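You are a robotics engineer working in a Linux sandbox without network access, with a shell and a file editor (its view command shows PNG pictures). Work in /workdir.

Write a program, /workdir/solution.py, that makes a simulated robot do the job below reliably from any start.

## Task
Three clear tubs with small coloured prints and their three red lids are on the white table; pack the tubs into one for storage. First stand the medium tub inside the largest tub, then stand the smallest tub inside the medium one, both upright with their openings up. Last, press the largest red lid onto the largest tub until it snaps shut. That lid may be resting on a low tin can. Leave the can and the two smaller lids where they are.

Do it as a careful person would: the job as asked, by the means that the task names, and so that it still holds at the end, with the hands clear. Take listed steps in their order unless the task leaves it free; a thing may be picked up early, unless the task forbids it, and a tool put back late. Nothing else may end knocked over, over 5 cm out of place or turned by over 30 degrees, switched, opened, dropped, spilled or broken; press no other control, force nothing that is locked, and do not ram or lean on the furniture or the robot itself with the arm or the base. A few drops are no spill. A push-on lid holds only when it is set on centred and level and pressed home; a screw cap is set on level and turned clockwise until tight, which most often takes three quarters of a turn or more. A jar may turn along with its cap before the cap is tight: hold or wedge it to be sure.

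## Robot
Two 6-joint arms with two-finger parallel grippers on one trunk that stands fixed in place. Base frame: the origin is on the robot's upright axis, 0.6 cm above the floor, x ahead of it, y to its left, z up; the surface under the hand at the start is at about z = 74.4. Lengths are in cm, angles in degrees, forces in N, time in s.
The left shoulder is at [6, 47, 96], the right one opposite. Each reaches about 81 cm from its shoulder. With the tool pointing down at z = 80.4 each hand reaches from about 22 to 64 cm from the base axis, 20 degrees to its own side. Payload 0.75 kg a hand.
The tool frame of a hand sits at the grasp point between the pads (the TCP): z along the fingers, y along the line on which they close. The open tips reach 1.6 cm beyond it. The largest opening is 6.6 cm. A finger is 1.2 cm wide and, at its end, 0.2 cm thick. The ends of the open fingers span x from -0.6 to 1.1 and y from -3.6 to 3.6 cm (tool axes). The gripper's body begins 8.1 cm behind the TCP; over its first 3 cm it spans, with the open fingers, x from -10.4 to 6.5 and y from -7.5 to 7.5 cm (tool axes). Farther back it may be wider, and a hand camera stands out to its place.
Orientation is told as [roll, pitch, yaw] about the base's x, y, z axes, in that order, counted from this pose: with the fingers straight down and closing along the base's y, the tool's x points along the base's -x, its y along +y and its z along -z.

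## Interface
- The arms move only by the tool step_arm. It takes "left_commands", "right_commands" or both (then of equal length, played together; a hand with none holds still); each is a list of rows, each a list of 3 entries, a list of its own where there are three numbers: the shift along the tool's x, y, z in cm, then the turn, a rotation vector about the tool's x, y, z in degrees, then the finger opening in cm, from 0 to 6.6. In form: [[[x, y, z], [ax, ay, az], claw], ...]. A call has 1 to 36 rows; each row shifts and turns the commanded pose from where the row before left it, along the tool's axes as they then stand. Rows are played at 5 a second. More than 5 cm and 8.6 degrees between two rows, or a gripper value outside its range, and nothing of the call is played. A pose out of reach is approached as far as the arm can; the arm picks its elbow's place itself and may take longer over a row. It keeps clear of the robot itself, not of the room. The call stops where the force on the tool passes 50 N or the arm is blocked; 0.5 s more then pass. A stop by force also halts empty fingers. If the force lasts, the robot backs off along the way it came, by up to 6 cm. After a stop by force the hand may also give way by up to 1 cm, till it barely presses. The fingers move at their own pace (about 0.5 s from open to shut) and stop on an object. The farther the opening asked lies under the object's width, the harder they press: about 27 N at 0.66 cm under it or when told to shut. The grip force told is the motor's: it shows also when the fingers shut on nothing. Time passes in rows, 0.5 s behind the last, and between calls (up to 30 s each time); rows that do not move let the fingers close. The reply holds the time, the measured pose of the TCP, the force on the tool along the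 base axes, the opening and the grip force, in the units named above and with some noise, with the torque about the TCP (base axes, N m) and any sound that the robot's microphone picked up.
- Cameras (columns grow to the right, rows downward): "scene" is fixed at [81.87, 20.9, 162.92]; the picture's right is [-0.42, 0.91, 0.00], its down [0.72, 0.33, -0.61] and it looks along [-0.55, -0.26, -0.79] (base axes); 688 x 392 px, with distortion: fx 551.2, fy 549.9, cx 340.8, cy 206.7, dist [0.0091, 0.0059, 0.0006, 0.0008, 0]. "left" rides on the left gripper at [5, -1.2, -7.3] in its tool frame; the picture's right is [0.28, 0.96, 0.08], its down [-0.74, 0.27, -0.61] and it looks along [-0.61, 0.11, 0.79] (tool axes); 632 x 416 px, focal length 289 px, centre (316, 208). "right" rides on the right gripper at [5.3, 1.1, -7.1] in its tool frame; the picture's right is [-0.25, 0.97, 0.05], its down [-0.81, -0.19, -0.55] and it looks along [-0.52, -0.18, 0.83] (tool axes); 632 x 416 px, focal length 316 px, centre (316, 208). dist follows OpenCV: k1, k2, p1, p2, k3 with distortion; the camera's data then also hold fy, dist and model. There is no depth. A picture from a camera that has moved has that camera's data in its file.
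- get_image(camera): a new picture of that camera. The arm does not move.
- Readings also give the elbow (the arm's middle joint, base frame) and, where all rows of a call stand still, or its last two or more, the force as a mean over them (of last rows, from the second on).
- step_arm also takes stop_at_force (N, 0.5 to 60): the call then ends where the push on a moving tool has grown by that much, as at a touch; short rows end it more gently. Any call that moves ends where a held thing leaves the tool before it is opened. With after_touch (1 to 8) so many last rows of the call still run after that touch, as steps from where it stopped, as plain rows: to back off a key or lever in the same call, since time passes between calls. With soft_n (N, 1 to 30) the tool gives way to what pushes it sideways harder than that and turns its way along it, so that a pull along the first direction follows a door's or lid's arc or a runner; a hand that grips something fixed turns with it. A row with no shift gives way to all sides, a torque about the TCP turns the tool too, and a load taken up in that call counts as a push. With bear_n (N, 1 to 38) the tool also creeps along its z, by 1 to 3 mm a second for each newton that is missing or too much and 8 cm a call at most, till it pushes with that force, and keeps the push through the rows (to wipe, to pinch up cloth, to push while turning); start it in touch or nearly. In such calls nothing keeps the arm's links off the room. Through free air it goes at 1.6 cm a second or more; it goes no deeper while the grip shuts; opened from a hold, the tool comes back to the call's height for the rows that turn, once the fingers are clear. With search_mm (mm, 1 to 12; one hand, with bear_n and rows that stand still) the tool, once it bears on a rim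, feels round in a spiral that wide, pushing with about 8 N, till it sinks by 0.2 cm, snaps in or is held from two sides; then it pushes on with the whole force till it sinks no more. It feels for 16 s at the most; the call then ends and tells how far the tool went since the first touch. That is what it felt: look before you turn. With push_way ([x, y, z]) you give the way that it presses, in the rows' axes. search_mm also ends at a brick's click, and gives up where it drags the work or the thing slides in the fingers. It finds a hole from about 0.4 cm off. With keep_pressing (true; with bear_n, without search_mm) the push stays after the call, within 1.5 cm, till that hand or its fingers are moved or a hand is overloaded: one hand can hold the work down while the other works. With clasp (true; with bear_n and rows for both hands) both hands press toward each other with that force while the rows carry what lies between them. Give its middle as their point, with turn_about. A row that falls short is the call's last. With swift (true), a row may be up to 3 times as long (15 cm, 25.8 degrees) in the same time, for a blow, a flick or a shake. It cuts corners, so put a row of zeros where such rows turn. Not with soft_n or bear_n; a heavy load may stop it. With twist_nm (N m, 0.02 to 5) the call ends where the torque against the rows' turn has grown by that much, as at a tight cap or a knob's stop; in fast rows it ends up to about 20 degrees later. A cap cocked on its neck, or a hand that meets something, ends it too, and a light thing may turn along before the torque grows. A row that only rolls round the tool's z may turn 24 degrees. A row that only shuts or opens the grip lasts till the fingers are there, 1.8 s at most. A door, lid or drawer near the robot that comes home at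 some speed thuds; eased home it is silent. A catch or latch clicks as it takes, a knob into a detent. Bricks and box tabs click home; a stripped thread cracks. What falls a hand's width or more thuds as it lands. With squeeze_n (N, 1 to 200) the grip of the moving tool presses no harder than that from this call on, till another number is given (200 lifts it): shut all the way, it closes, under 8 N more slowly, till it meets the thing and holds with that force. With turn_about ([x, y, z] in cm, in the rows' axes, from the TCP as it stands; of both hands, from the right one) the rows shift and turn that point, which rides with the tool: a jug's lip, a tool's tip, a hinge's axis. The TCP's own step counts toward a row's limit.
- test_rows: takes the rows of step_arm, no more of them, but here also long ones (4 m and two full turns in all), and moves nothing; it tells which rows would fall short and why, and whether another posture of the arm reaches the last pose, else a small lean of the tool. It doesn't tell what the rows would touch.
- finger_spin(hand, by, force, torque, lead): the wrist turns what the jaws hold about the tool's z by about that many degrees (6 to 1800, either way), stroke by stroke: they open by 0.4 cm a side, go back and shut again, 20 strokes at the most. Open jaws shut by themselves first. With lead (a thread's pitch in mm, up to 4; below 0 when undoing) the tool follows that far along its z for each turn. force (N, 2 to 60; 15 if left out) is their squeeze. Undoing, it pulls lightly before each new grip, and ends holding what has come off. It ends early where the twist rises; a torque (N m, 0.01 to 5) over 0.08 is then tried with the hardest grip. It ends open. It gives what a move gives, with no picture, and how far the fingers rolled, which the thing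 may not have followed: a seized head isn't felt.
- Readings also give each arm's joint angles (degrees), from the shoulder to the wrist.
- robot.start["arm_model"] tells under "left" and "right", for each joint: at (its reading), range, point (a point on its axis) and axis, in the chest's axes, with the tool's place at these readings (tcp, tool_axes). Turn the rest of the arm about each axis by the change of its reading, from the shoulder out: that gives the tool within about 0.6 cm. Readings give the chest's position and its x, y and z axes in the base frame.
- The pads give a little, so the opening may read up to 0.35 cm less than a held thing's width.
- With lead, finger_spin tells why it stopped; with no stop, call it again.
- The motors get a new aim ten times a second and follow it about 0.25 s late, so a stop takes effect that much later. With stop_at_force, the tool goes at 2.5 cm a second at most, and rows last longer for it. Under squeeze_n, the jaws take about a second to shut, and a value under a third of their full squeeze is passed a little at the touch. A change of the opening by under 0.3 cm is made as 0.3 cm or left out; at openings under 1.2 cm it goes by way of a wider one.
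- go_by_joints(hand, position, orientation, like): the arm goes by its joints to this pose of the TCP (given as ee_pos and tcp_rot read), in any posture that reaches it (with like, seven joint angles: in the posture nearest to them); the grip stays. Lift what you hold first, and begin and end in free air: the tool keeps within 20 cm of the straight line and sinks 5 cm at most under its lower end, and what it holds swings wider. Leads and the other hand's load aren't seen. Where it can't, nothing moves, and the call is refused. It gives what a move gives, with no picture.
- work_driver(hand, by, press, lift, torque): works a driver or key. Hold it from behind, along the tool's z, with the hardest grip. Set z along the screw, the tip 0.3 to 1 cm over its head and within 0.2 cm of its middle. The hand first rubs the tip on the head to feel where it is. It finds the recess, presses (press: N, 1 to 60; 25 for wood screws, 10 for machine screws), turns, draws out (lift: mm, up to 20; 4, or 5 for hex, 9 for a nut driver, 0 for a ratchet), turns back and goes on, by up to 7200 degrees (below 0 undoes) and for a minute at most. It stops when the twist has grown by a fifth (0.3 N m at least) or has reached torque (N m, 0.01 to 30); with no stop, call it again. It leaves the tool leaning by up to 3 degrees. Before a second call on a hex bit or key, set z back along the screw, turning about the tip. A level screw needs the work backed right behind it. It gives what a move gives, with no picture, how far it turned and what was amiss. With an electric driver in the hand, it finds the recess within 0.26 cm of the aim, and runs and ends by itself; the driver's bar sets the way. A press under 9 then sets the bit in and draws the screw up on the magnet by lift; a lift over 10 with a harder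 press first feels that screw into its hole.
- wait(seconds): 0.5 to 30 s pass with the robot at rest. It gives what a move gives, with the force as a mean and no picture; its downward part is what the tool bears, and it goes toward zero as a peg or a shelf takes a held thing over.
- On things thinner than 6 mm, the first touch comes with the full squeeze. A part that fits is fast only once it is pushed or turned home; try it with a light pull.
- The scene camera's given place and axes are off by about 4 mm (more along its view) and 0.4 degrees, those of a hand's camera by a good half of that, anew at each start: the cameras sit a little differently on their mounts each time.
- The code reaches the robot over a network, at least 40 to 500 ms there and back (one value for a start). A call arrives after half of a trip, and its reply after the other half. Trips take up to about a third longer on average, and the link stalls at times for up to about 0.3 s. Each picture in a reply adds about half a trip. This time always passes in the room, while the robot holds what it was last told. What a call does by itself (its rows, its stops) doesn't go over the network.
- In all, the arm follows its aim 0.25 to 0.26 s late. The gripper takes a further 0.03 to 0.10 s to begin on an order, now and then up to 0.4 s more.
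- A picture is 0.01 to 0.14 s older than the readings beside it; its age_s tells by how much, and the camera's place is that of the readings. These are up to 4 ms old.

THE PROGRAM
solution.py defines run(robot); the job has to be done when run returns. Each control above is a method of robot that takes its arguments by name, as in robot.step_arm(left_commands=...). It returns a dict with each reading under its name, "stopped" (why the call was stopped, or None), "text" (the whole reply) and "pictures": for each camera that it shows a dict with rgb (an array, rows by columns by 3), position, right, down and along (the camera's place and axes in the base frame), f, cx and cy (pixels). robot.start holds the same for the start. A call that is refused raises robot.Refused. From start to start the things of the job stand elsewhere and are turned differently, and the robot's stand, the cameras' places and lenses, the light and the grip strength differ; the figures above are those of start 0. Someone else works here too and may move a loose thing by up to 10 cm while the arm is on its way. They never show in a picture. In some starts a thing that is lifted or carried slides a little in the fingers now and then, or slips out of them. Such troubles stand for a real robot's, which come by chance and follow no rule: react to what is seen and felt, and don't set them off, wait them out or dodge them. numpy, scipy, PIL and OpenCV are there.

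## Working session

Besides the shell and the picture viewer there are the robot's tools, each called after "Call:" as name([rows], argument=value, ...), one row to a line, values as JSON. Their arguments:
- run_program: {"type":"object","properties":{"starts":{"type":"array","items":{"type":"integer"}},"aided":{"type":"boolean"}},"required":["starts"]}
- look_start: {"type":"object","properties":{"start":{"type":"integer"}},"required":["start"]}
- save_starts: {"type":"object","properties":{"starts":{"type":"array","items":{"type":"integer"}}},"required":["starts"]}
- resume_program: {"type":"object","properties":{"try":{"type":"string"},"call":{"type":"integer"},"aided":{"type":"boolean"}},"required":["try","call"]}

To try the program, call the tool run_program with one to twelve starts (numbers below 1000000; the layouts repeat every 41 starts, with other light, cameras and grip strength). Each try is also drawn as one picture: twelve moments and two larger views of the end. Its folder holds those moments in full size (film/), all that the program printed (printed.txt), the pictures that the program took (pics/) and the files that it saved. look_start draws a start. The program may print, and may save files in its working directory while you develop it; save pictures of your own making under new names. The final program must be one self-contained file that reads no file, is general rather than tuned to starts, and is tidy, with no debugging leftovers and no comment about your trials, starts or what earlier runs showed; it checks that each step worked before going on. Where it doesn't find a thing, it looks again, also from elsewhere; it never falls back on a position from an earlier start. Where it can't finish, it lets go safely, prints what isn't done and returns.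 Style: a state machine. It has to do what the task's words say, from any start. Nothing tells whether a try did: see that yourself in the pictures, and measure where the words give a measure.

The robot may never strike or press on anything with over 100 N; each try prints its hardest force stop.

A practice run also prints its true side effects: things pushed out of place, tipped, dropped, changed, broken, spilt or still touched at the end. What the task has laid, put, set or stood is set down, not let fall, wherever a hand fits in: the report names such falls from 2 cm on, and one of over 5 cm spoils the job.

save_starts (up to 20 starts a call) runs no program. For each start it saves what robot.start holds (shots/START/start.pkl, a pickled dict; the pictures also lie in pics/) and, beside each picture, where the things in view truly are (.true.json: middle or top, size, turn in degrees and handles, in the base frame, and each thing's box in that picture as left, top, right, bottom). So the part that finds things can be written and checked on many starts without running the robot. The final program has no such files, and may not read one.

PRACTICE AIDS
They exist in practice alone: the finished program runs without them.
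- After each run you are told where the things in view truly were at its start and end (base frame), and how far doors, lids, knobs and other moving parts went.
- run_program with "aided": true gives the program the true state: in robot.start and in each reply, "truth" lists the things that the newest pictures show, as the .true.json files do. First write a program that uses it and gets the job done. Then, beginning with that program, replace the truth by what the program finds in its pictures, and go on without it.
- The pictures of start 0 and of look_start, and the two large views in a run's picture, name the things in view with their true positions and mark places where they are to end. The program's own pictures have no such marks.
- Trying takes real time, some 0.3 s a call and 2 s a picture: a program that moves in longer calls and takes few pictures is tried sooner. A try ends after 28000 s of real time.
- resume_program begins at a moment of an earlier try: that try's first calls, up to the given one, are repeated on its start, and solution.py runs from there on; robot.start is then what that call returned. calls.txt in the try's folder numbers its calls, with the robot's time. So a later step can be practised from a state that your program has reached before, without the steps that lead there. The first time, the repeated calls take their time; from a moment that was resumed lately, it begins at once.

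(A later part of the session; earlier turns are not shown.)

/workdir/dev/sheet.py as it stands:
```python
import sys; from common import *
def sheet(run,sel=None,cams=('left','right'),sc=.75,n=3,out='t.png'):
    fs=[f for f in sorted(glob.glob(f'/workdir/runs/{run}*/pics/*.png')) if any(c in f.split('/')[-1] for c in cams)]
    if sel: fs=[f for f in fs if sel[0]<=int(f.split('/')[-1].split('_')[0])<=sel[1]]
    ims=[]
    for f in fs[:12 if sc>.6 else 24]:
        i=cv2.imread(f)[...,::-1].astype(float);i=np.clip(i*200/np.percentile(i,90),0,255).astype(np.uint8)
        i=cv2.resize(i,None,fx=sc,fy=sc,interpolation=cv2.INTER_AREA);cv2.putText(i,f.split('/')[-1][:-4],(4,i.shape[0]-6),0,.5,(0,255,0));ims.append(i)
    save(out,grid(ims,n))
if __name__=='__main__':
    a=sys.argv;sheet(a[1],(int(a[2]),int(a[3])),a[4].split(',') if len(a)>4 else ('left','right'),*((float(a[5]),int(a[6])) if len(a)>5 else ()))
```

```bash
cd /workdir; ls runs/013_start3 runs/013_start3/pics | head -120 | tr '\n' ' '; grep -v "  move\|  route" runs/013_start3/trace.txt | cut -c1-170 | awk '/STATE plan/{n++} n>=3' | head -90
```

```text
runs/013_start3: calls.txt film film.png pics printed.txt rec.pkl solution.py trace.txt  runs/013_start3/pics: 000_left.json 000_left.png 000_right.json 000_right.png 000_scene.json 000_scene.png 006_scene.json 006_scene.png 010_left.json 010_left.png 012_left.json 012_left.png 014_left.json 014_left.png 019_left.json 019_left.png 022_left.json 022_left.png 024_left.json 024_left.png 026_left.json 026_left.png 030_left.json 030_left.png 032_left.json 032_left.png 037_left.json 037_left.png 041_left.json 041_left.png 043_left.json 043_left.png 049_scene.json 049_scene.png 053_left.json 053_left.png 055_left.json 055_left.png 057_left.json 057_left.png 062_left.json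 062_left.png 065_left.json 065_left.png 067_left.json 067_left.png 069_left.json 069_left.png 073_left.json 073_left.png 075_left.json 075_left.png 080_left.json 080_left.png 084_left.json 084_left.png 086_left.json 086_left.png 088_left.json 088_left.png 092_left.json 092_left.png 095_left.json 095_left.png 098_left.json 098_left.png 100_left.json 100_left.png 102_left.json 102_left.png 104_left.json 104_left.png 107_left.json 107_left.png 112_left.json 112_left.png 114_left.json 114_left.png 119_left.json 119_left.png STATE plan 58.7
STATE survey 58.7
  view 16
  lead small tub [ 25.6 -15.2  79.3] 1.59 | true [25.0, -15.9] 78.3 tilt 0
STATE plan 66.0
  option left 1.72 -31 [0.29 3.53 0.79] [-65.71  56.23   0.96  -0.    31.   155.71] [41.16 16.44 78.78]
STATE approach 66.0
  view 17
   rim 3.53 [-0.68 -0.93 -1.5 ] [-0.76  2.8 ] score 0.99 seen 0.86 vote 0.9 h 0.38 ok True
  saw small tub [ 24.92 -16.13  77.8 ] [-0.76  2.8 ] | true [25.0, -15.9] 78.3 tilt 0
  view 18
   rim 3.53 [-0.24 -0.09  0.16] [-0.97 -2.11] score 1.0 seen 0.71 vote 0.73 h 0.39 ok True
  saw small tub [ 24.68 -16.22  77.96] [-1.74  0.68] | true [25.0, -15.9] 78.3 tilt 0
  view 19
   rim 3.53 [-0.03 -0.06  0.08] [-1.4   0.23] score 1.0 seen 0.56 vote 0.56 h 0.39 ok True
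  saw small tub [ 24.65 -16.27  78.04] [-3.14  0.91] | true [25.0, -15.9] 78.3 tilt 0
STATE grasp 78.4
  grip 0.0 [ 28.09 -15.45  78.48] w 0.38 33.1
  view 20
   rim 3.53 [ 0.03 -0.09 -0.08] [-0.41 -0.54] score 0.54 seen 0.21 vote 0.25 h 0.21 ok True
  held (([ 0.03, -0.02,  0.11]), ([0.46, 0.42, 0.28])) | true [25.6, -16.0] 88.1 tilt 4
STATE carry 84.2
  view 21
   rim 3.53 [-0.13 -0.07 -0.31] [-1.09 -3.2 ] score 1.0 seen 0.39 vote 0.41 h 0.17 ok True
  held (([-0.06,  0.09,  0.42]), ([3.25, 0.96, 2.11])) | true [35.1, 17.9] 87.6 tilt 5
   rim 5.63 [-0.39 -0.2  -0.18] [ 2.51 -2.02] score 1.0 seen 0.61 vote 0.6 h 0.23 ok True
  saw large tub [40.78 16.23 80.4 ] [ 3.06 -3.71] | true [41.2, 16.0] 80.7 tilt 0
STATE nest 88.9
  view 22
   rim 3.53 [-0.07 -0.03 -0.07] [-0.4  -1.18] score 0.89 seen 0.34 vote 0.35 h 0.16 ok True
  held (([-0.06,  0.15,  0.51]), ([4.25, 1.14, 2.83])) | true [35.7, 17.1] 86.8 tilt 2
   rim 5.63 [ 0.02 -0.   -0.01] [ 0.83 -0.27] score 1.0 seen 0.57 vote 0.53 h 0.23 ok True
  saw large tub [40.8  16.23 80.39] [ 3.89 -3.99] | true [41.2, 16.0] 80.7 tilt 0
   rim 4.68 [ 0.37 -0.33 -0.04] [-0.08 -0.11] score 0.97 seen 0.58 vote 0.58 h 0.36 ok True
  view 23
   rim 3.53 [ 0.01 -0.05 -0.04] [ 0.86 -0.57] score 0.97 seen 0.56 vote 0.46 h 0.12 ok True
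  held (([-0.04,  0.13,  0.56]), ([4.59, 0.2 , 3.07])) | true [41.8, 15.9] 86.8 tilt 3
   rim 5.63 [-0.05 -0.23 -0.08] [-0.62  1.24] score 0.73 seen 0.47 vote 0.3 h 0.13 ok True
  above | true [41.2, 16.0] 80.7 tilt 0 Disc(centre=([40.74, 16.  , 80.31]), axis=([ 0.06, -0.05,  1.  ]))
  view 24
   rim 3.53 [0.08 0.08 0.08] [-0.88  1.66] score 0.93 seen 0.55 vote 0.54 h 0.17 ok True
  held (([-0.07,  0.07,  0.45]), ([3.38, 1.36, 2.21])) | true [41.8, 16.0] 81.7 tilt 4
  mid None | true [41.2, 16.0] 80.7 tilt 0
  view 25
   rim 3.53 [-0.09 -0.05 -0.11] [-0.26 -1.7 ] score 1.0 seen 0.56 vote 0.51 h 0.23 ok True
  held (([-0.08,  0.14,  0.57]), ([4.77, 1.32, 3.22])) | true [42.1, 15.8] 79.9 tilt 4
  low None | true [41.8, 16.1] 81.3 tilt 8
  grip 1.1 [45.21 15.81 79.96] w 1.05 0.0
STATE inspect 102.7
  view 26
   rim 5.63 [1.63 0.4  0.01] [-2.33  2.38] score 0.94 seen 0.89 vote 0.71 h 0.19 ok True
  saw large tub [42.43 16.63 80.4 ] [ 1.56 -1.61] | true [42.8, 16.4] 80.7 tilt 0
   rim 3.53 [-0.47 -0.19  0.  ] [-0.76  0.03] score 0.74 seen 0.9 vote 0.62 h 0.31 ok True
  inside (([-0.47, -0.19,  0.  ]), (0.7584918769233696)) | true [42.3, 16.2] 78.9 tilt 0
STATE plan 104.5
  option left 0.0 0 [ 0.27 -5.68  1.1 ] [-13.8   35.73   3.59   0.     0.     3.8 ] [42.43 16.63 81.2 ]
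STATE approach 104.5
  view 27
   lid [ 0.54  0.27 -0.29] [-1.04 -1.95] miss 0.12 arc 0.94 ok True
  saw large lid [39.98 33.2  78.21] [-1.04 -1.95] | true [39.6, 32.8] 78.5 tilt 0
  view 28
   lid [ 0.  -0.2  0. ] [0.68 0.61] miss 0.08 arc 0.78 ok True
  saw large lid [39.98 33.   78.21] [-0.36 -1.34] | true [39.6, 32.8] 78.5 tilt 0
  view 29
   lid [-0.07 -0.2   0.02] [0.34 0.25] miss 0.06 arc 0.53 ok True
  saw large lid [39.91 32.8  78.24] [-0.02 -1.1 ] | true [39.6, 32.8] 78.5 tilt 0
STATE grasp 112.5
  view 30
   lid [ 0.   -0.07  0.32] [1.47 3.02] miss 0.05 arc 0.39 ok True
  saw large lid [39.92 32.73 78.56] [1.45 1.92] | true [39.7, 32.8] 78.5 tilt 0
  touch [0.03 0.02 0.14] [ 0.   -0.07  0.32]
  grip 0.0 [41.19 38.25 79.59] w 0.78 32.8
  view 31
   lid [-0.17  0.17 -0.11] [-0.2   1.84] miss 0.07 arc 0.39 ok True
  held (([0.19, 0.14, 0.11]), ([0.52, 1.77, 0.03])) | true [39.4, 32.8] 84.5 tilt 2
STATE carry 119.2
  view 32
   lid [-0.01 -0.06  0.01] [ 0.13 -0.22] miss 0.08 arc 0.39 ok True
  held (([0.17, 0.08, 0.1 ]), ([0.3 , 1.65, 0.02])) | true [37.2, 8.7] 84.5 tilt 1
   rim 5.63 [ 0.37 -0.14  0.49] [-3.29  0.66] score 0.98 seen 0.51 vote 0.47 h 0.15 ok True
  saw large tub [42.79 16.49 80.88] [-1.73 -0.95] | true [42.8, 16.4] 80.7 tilt 0
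STATE lay_lid 122.9
  view 33
   lid [ 0.02  0.02 -0.01] [0.06 0.15] miss 0.08 arc 0.39 ok True
  held (([0.17, 0.1 , 0.12]), ([0.32, 1.81, 0.03])) | true [37.8, 9.0] 83.0 tilt 1
   rim 5.63 [-0.01 -0.11 -0.02] [ 0.18 -0.26] score 0.98 seen 0.5 vote 0.47 h 0.14 ok True
  saw large tub [42.78 16.38 80.87] [-1.55 -1.21] | true [42.8, 16.4] 80.7 tilt 0
  view 34
   lid [ 0.01  0.04 -0.  ] [-0.06  0.12] miss 0.08 arc 0.39 ok True
  held (([0.17, 0.14, 0.12]), ([0.44, 1.88, 0.03])) | true [39.1, 11.0] 83.2 tilt 1
```

View /workdir/start0/pics/000_scene.png

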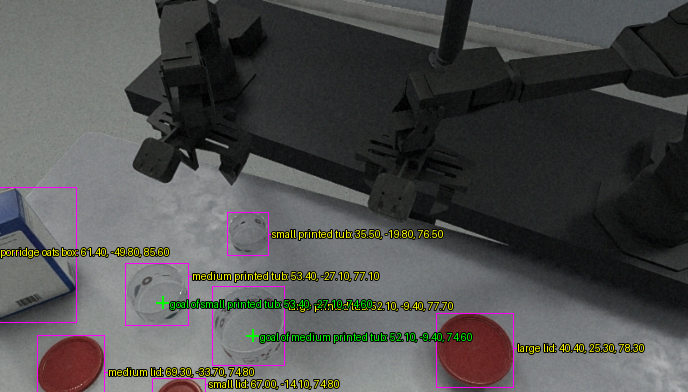

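```bash
cd /workdir/dev; python3 sheet.py 013_start3 84 120 left,right 0.6 4; cp t.png t2.png; ls ../runs/013_start10/pics | grep png | tr '\n' ' '; grep -v "  move\|  route" ../runs/013_start3/trace.txt | cut -c1-170 | awk '/STATE lay_lid/{n++} n>=1' | tail -n +8 | head -60
```

```text
000_left.png 000_right.png 000_scene.png 007_scene.png 011_right.png 013_right.png 016_right.png 021_right.png 023_right.png 026_right.png 028_right.png 032_right.png 034_right.png 039_right.png 043_right.png 046_right.png 048_right.png 053_right.png 056_right.png 058_right.png 061_right.png 064_right.png 067_right.png 072_right.png 077_left.png 080_left.png 082_left.png 086_left.png 089_left.png 096_scene.png 100_right.png 102_right.png 104_right.png 108_right.png 111_right.png 114_right.png 116_right.png 125_scene.png 128_right.png 130_right.png 133_right.png 136_right.png 139_right.png 142_right.png 144_right.png 146_right.png 148_right.png    lid [ 0.01  0.04 -0.  ] [-0.06  0.12] miss 0.08 arc 0.39 ok True
  held (([0.17, 0.14, 0.12]), ([0.44, 1.88, 0.03])) | true [39.1, 11.0] 83.2 tilt 1
   rim 5.63 [ 0.1   0.   -0.04] [-0.07 -0.2 ] score 1.0 seen 0.44 vote 0.42 h 0.19 ok True
  saw large tub [42.88 16.38 80.83] [-1.62 -1.4 ] | true [42.8, 16.4] 80.7 tilt 0
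  view 35
   lid [-0.01 -0.02 -0.  ] [ 0.05 -0.04] miss 0.08 arc 0.39 ok True
  held (([0.17, 0.12, 0.12]), ([0.37, 1.86, 0.03])) | true [40.2, 12.6] 83.3 tilt 1
   rim 5.63 [ 0.04 -0.02 -0.04] [ 0.19 -0.04] score 0.93 seen 0.36 vote 0.37 h 0.27 ok True
  saw large tub [42.92 16.36 80.79] [-1.43 -1.44] | true [42.8, 16.4] 80.7 tilt 0
  view 36
   lid [-0.01 -0.03  0.03] [-0.15  0.16] miss 0.08 arc 0.39 ok True
  held (([0.16, 0.09, 0.09]), ([0.58, 1.93, 0.04])) | true [41.0, 13.9] 83.1 tilt 1
   rim 5.63 [ 0.06 -0.04  0.  ] [ 0.02 -0.08] score 0.69 seen 0.27 vote 0.29 h 0.27 ok True
  saw large tub [42.98 16.32 80.79] [-1.4  -1.53] | true [42.8, 16.4] 80.7 tilt 0
  view 37
   lid [ 0.01  0.02 -0.03] [0.12 0.12] miss 0.07 arc 0.39 ok True
  held (([0.16, 0.12, 0.12]), ([0.54, 2.09, 0.04])) | true [42.7, 16.6] 82.5 tilt 1
  before [43.08 16.3  80.74] [-0.03  0.07  1.38] | true [42.8, 16.4] 80.7 tilt 0
  grip 2.2 [46.19 20.86 83.73] w 2.19 0.1
STATE seat_lid 136.4
  view 38
   lid [-0.08  0.15 -0.19] [-2.01  2.48] miss 0.03 arc 0.42 ok True
  saw large lid [42.98 16.44 81.35] [-3.41  0.96] | true [42.7, 16.6] 81.6 tilt 3
  SEAT [-0.1   0.13  0.61] [-2.01  2.48 -0.07] | true [42.8, 16.4] 80.7 tilt 0
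STATE press 138.6
  view 39
   lid [-0.01  0.31  0.15] [-0.13 -0.36] miss 0.04 arc 1.0 ok True
  saw large lid [42.97 16.75 81.51] [-3.54  0.6 ] | true [42.7, 16.6] 81.6 tilt 3
Traceback (most recent call last):
  File "solution.py", line 1252, in run
    try: MAIN(_Proxy(robot))
         ~~~~^^^^^^^^^^^^^^^
  File "solution.py", line 1255, in MAIN
    def MAIN(robot): Job(robot).run()
                     ~~~~~~~~~~~~~~^^
  File "solution.py", line 911, in run
    state = state()
  File "solution.py", line 1181, in press
    hand.play([rest + hand.yielding(force)] * 2)
                      ^^^^^^^^^^^^^
AttributeError: 'Hand' object has no attribute 'yielding'. Did you mean: 'reading'?
```

View /workdir/dev/t2.png

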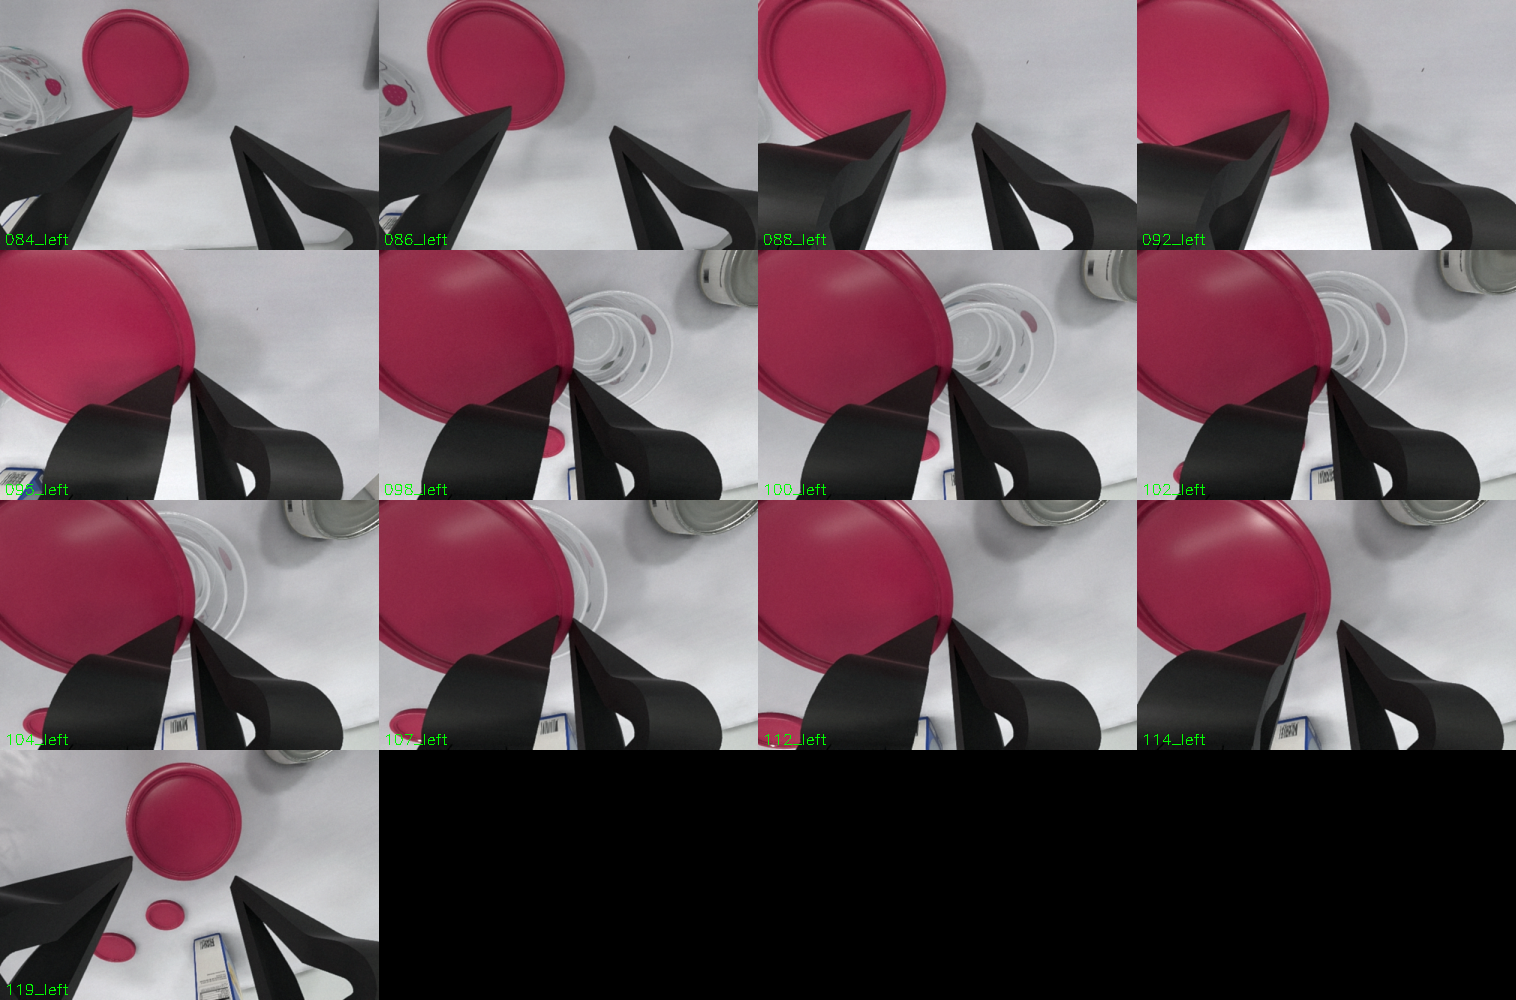

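```bash
cd /workdir/dev; python3 sheet.py 013_start10 77 150 left,right 0.55 5; grep -v "  move\|  route\|  view" ../runs/013_start10/trace.txt | cut -c1-150 | awk '/saw large lid/{n++} n>=1' | grep -v "   rim" | head -100
```

```text
  saw large lid [40.75 18.15 79.25] [-4.74  2.51] | true [40.1, 18.7] 79.1 tilt 0
   lid [-0.33  0.45  0.27] [-2.04 -1.14] miss 0.12 arc 0.44 ok True
  saw large lid [40.42 18.6  79.52] [-6.79  1.38] | true [40.1, 18.7] 79.1 tilt 0
   lid [-0.23 -0.08 -0.05] [ 0.99 -1.81] miss 0.13 arc 0.36 ok True
  saw large lid [40.19 18.51 79.47] [-5.8  -0.44] | true [40.1, 18.7] 79.1 tilt 0
STATE grasp 113.4
   lid [ 0.21 -0.59 -0.53] [2.27 2.86] miss 0.07 arc 0.31 ok True
  saw large lid [40.39 17.92 78.93] [-3.53  2.42] | true [40.1, 18.7] 79.1 tilt 0
  touch [-0.03 -0.05 -0.23] [ 0.21 -0.59 -0.53]
  grip 0.0 [45.19 20.19 81.04] w 0.67 26.6
   lid [ 0.47 -0.58 -0.35] [3.   4.27] miss 0.14 arc 0.25 ok True
  held None | true [40.1, 18.9] 84.2 tilt 0
STATE carry 122.1
  TEXT stopped in row 18 (left hand): the held thing left the tool; the commanded pose is now the measured one
SETBACK carry the left arm stopped in row 18 (left hand): the held thing left the tool; the commanded pose is now the measured one
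STATE recover 127.5
  grip 1.5 [42.12 -4.49 84.89] w 1.5 0.0
STATE plan 131.9
STATE survey 131.9
  lead large lid [35.19 -5.76 78.5 ] 1.04 | true [33.7, -5.7] 75.6 tilt 0
STATE plan 138.7
  option right 0.97 10 [0.65 5.68 1.11] [ 48.87  46.42   3.38   0.   -10.    -8.87] [44.68 -2.54 82.13]
STATE approach 138.7
   lid [-1.65 -0.15 -3.1 ] [ 1.   -0.66] miss 0.03 arc 0.53 ok True
  saw large lid [33.54 -5.9  75.4 ] [ 1.   -0.66] | true [33.7, -5.7] 75.6 tilt 0
   lid [ 0.22 -0.01  0.02] [0.28 0.61] miss 0.05 arc 0.56 ok True
  saw large lid [33.75 -5.91 75.42] [ 1.29 -0.05] | true [33.7, -5.7] 75.6 tilt 0
   lid [ 0.12 -0.02 -0.05] [-0.05 -0.26] miss 0.07 arc 0.42 ok True
  saw large lid [33.87 -5.92 75.37] [ 1.24 -0.31] | true [33.7, -5.7] 75.6 tilt 0
STATE grasp 152.2
   lid [ 0.21  0.1  -0.09] [-0.08 -2.03] miss 0.03 arc 0.31 ok True
  saw large lid [34.08 -5.82 75.28] [ 1.16 -2.34] | true [33.8, -5.6] 75.6 tilt 0
  touch [0.3  0.22 0.2 ] [ 0.21  0.1  -0.09]
  grip 0.0 [38.32 -9.78 76.7 ] w 0.78 27.2
   lid [ 0.39  0.14 -0.37] [ 0.26 -0.73] miss 0.04 arc 0.31 ok True
  held (([-0.33, -0.15,  0.42]), ([ 0.27, -0.73, -0.04])) | true [34.1, -5.7] 84.0 tilt 1
STATE carry 161.8
   lid [-0.   -0.01  0.33] [-0.1  -4.13] miss 0.04 arc 0.31 ok True
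  held (([-0.38, -0.16,  0.09]), ([ 2.98, -3.82, -0.32])) | true [38.7, 4.7] 85.4 tilt 3
  saw large tub [46.83 -1.43 79.8 ] [-1.88 -6.98] | true [46.3, -1.7] 81.3 tilt 0
STATE lay_lid 165.6
   lid [ 0.13 -0.07  0.18] [ 3.93 -0.61] miss 0.05 arc 0.28 ok True
   lid [ 22.31 -22.35  -8.21] [5.55 9.46] miss 0.04 arc 0.31 ok False
  held None | true [41.3, 5.7] 83.1 tilt 7
SETBACK lay_lid the large tub is not seen where it was
STATE recover 168.8
STATE put_down 173.5
  grip 2.5 [37.66 -9.93 77.61] w 2.53 0.1
STATE plan 181.9
STATE survey 181.9
  lead large tub [46.4 -1.6 81.7] 1.07 | true [46.6, -1.6] 81.3 tilt 0
STATE plan 187.9
  option right 0.84 -18 [-0.05  5.68  1.12] [ 49.54  42.68  -0.54   0.    18.   -99.54] [46.4 -1.6 82.5]
STATE approach 187.9
   lid [-0.33  0.3   0.21] [-1.68 -0.65] miss 0.02 arc 0.56 ok True
  saw large lid [33.55 -5.62 75.58] [-0.44 -0.96] | true [33.7, -5.6] 75.6 tilt 0
   lid [ 0.11 -0.04 -0.05] [ 0.04 -0.09] miss 0.03 arc 0.61 ok True
  saw large lid [33.66 -5.66 75.53] [-0.4  -1.05] | true [33.7, -5.6] 75.6 tilt 0
   lid [ 0.05 -0.05 -0.03] [-1.68  0.51] miss 0.05 arc 0.36 ok True
  saw large lid [33.71 -5.72 75.5 ] [-2.09 -0.54] | true [33.7, -5.6] 75.6 tilt 0
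STATE grasp 200.1
   lid [ 0.   -0.1   0.02] [ 0.38 -0.95] miss 0.04 arc 0.33 ok True
  saw large lid [33.71 -5.82 75.52] [-1.71 -1.49] | true [33.7, -5.6] 75.6 tilt 0
  touch [0.07 0.05 0.15] [ 0.   -0.1   0.02]
  grip 0.0 [29.57 -9.54 76.62] w 0.74 27.0
   lid [-0.25  0.05 -0.31] [0.22 0.29] miss 0.04 arc 0.28 ok True
   lid [ 36.04 -11.   -14.22] [2.36 0.11] miss 0.03 arc 0.11 ok False
  held None | true [33.4, -5.7] 84.7 tilt 0
STATE carry 209.8
   lid [0.1  0.55 0.34] [ 3.07 14.52] miss 0.05 arc 0.28 ok True
  held None | true [55.6, -3.0] 85.3 tilt 2
  saw large tub [46.59 -1.89 81.28] [0.05 1.6 ] | true [46.6, -1.6] 81.3 tilt 0
STATE lay_lid 215.1
   lid [0.18 0.63 0.54] [ 4.63 17.21] miss 0.06 arc 0.31 ok True
  held (([ 0.78,  0.07, -0.32]), ([16.05,  1.58,  8.22])) | true [55.6, -2.8] 84.1 tilt 2
  saw large tub [46.62 -1.89 81.23] [0.43 1.7 ] | true [46.6, -1.6] 81.3 tilt 0
   lid [ 0.2  -0.18  1.19] [ 2.79 11.42] miss 0.07 arc 0.25 ok True
  held None | true [53.0, -3.3] 83.3 tilt 9
  saw large tub [46.13 -1.92 81.34] [0.26 0.77] | true [46.0, -1.7] 81.3 tilt 0
   lid [ 0.08 -0.21  0.33] [2.84 5.99] miss 0.06 arc 0.25 ok True
  held None | true [50.4, -2.8] 83.2 tilt 8
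SETBACK lay_lid the large tub is not seen where it was
STATE give_up 225.1
STATE finish 225.1
```

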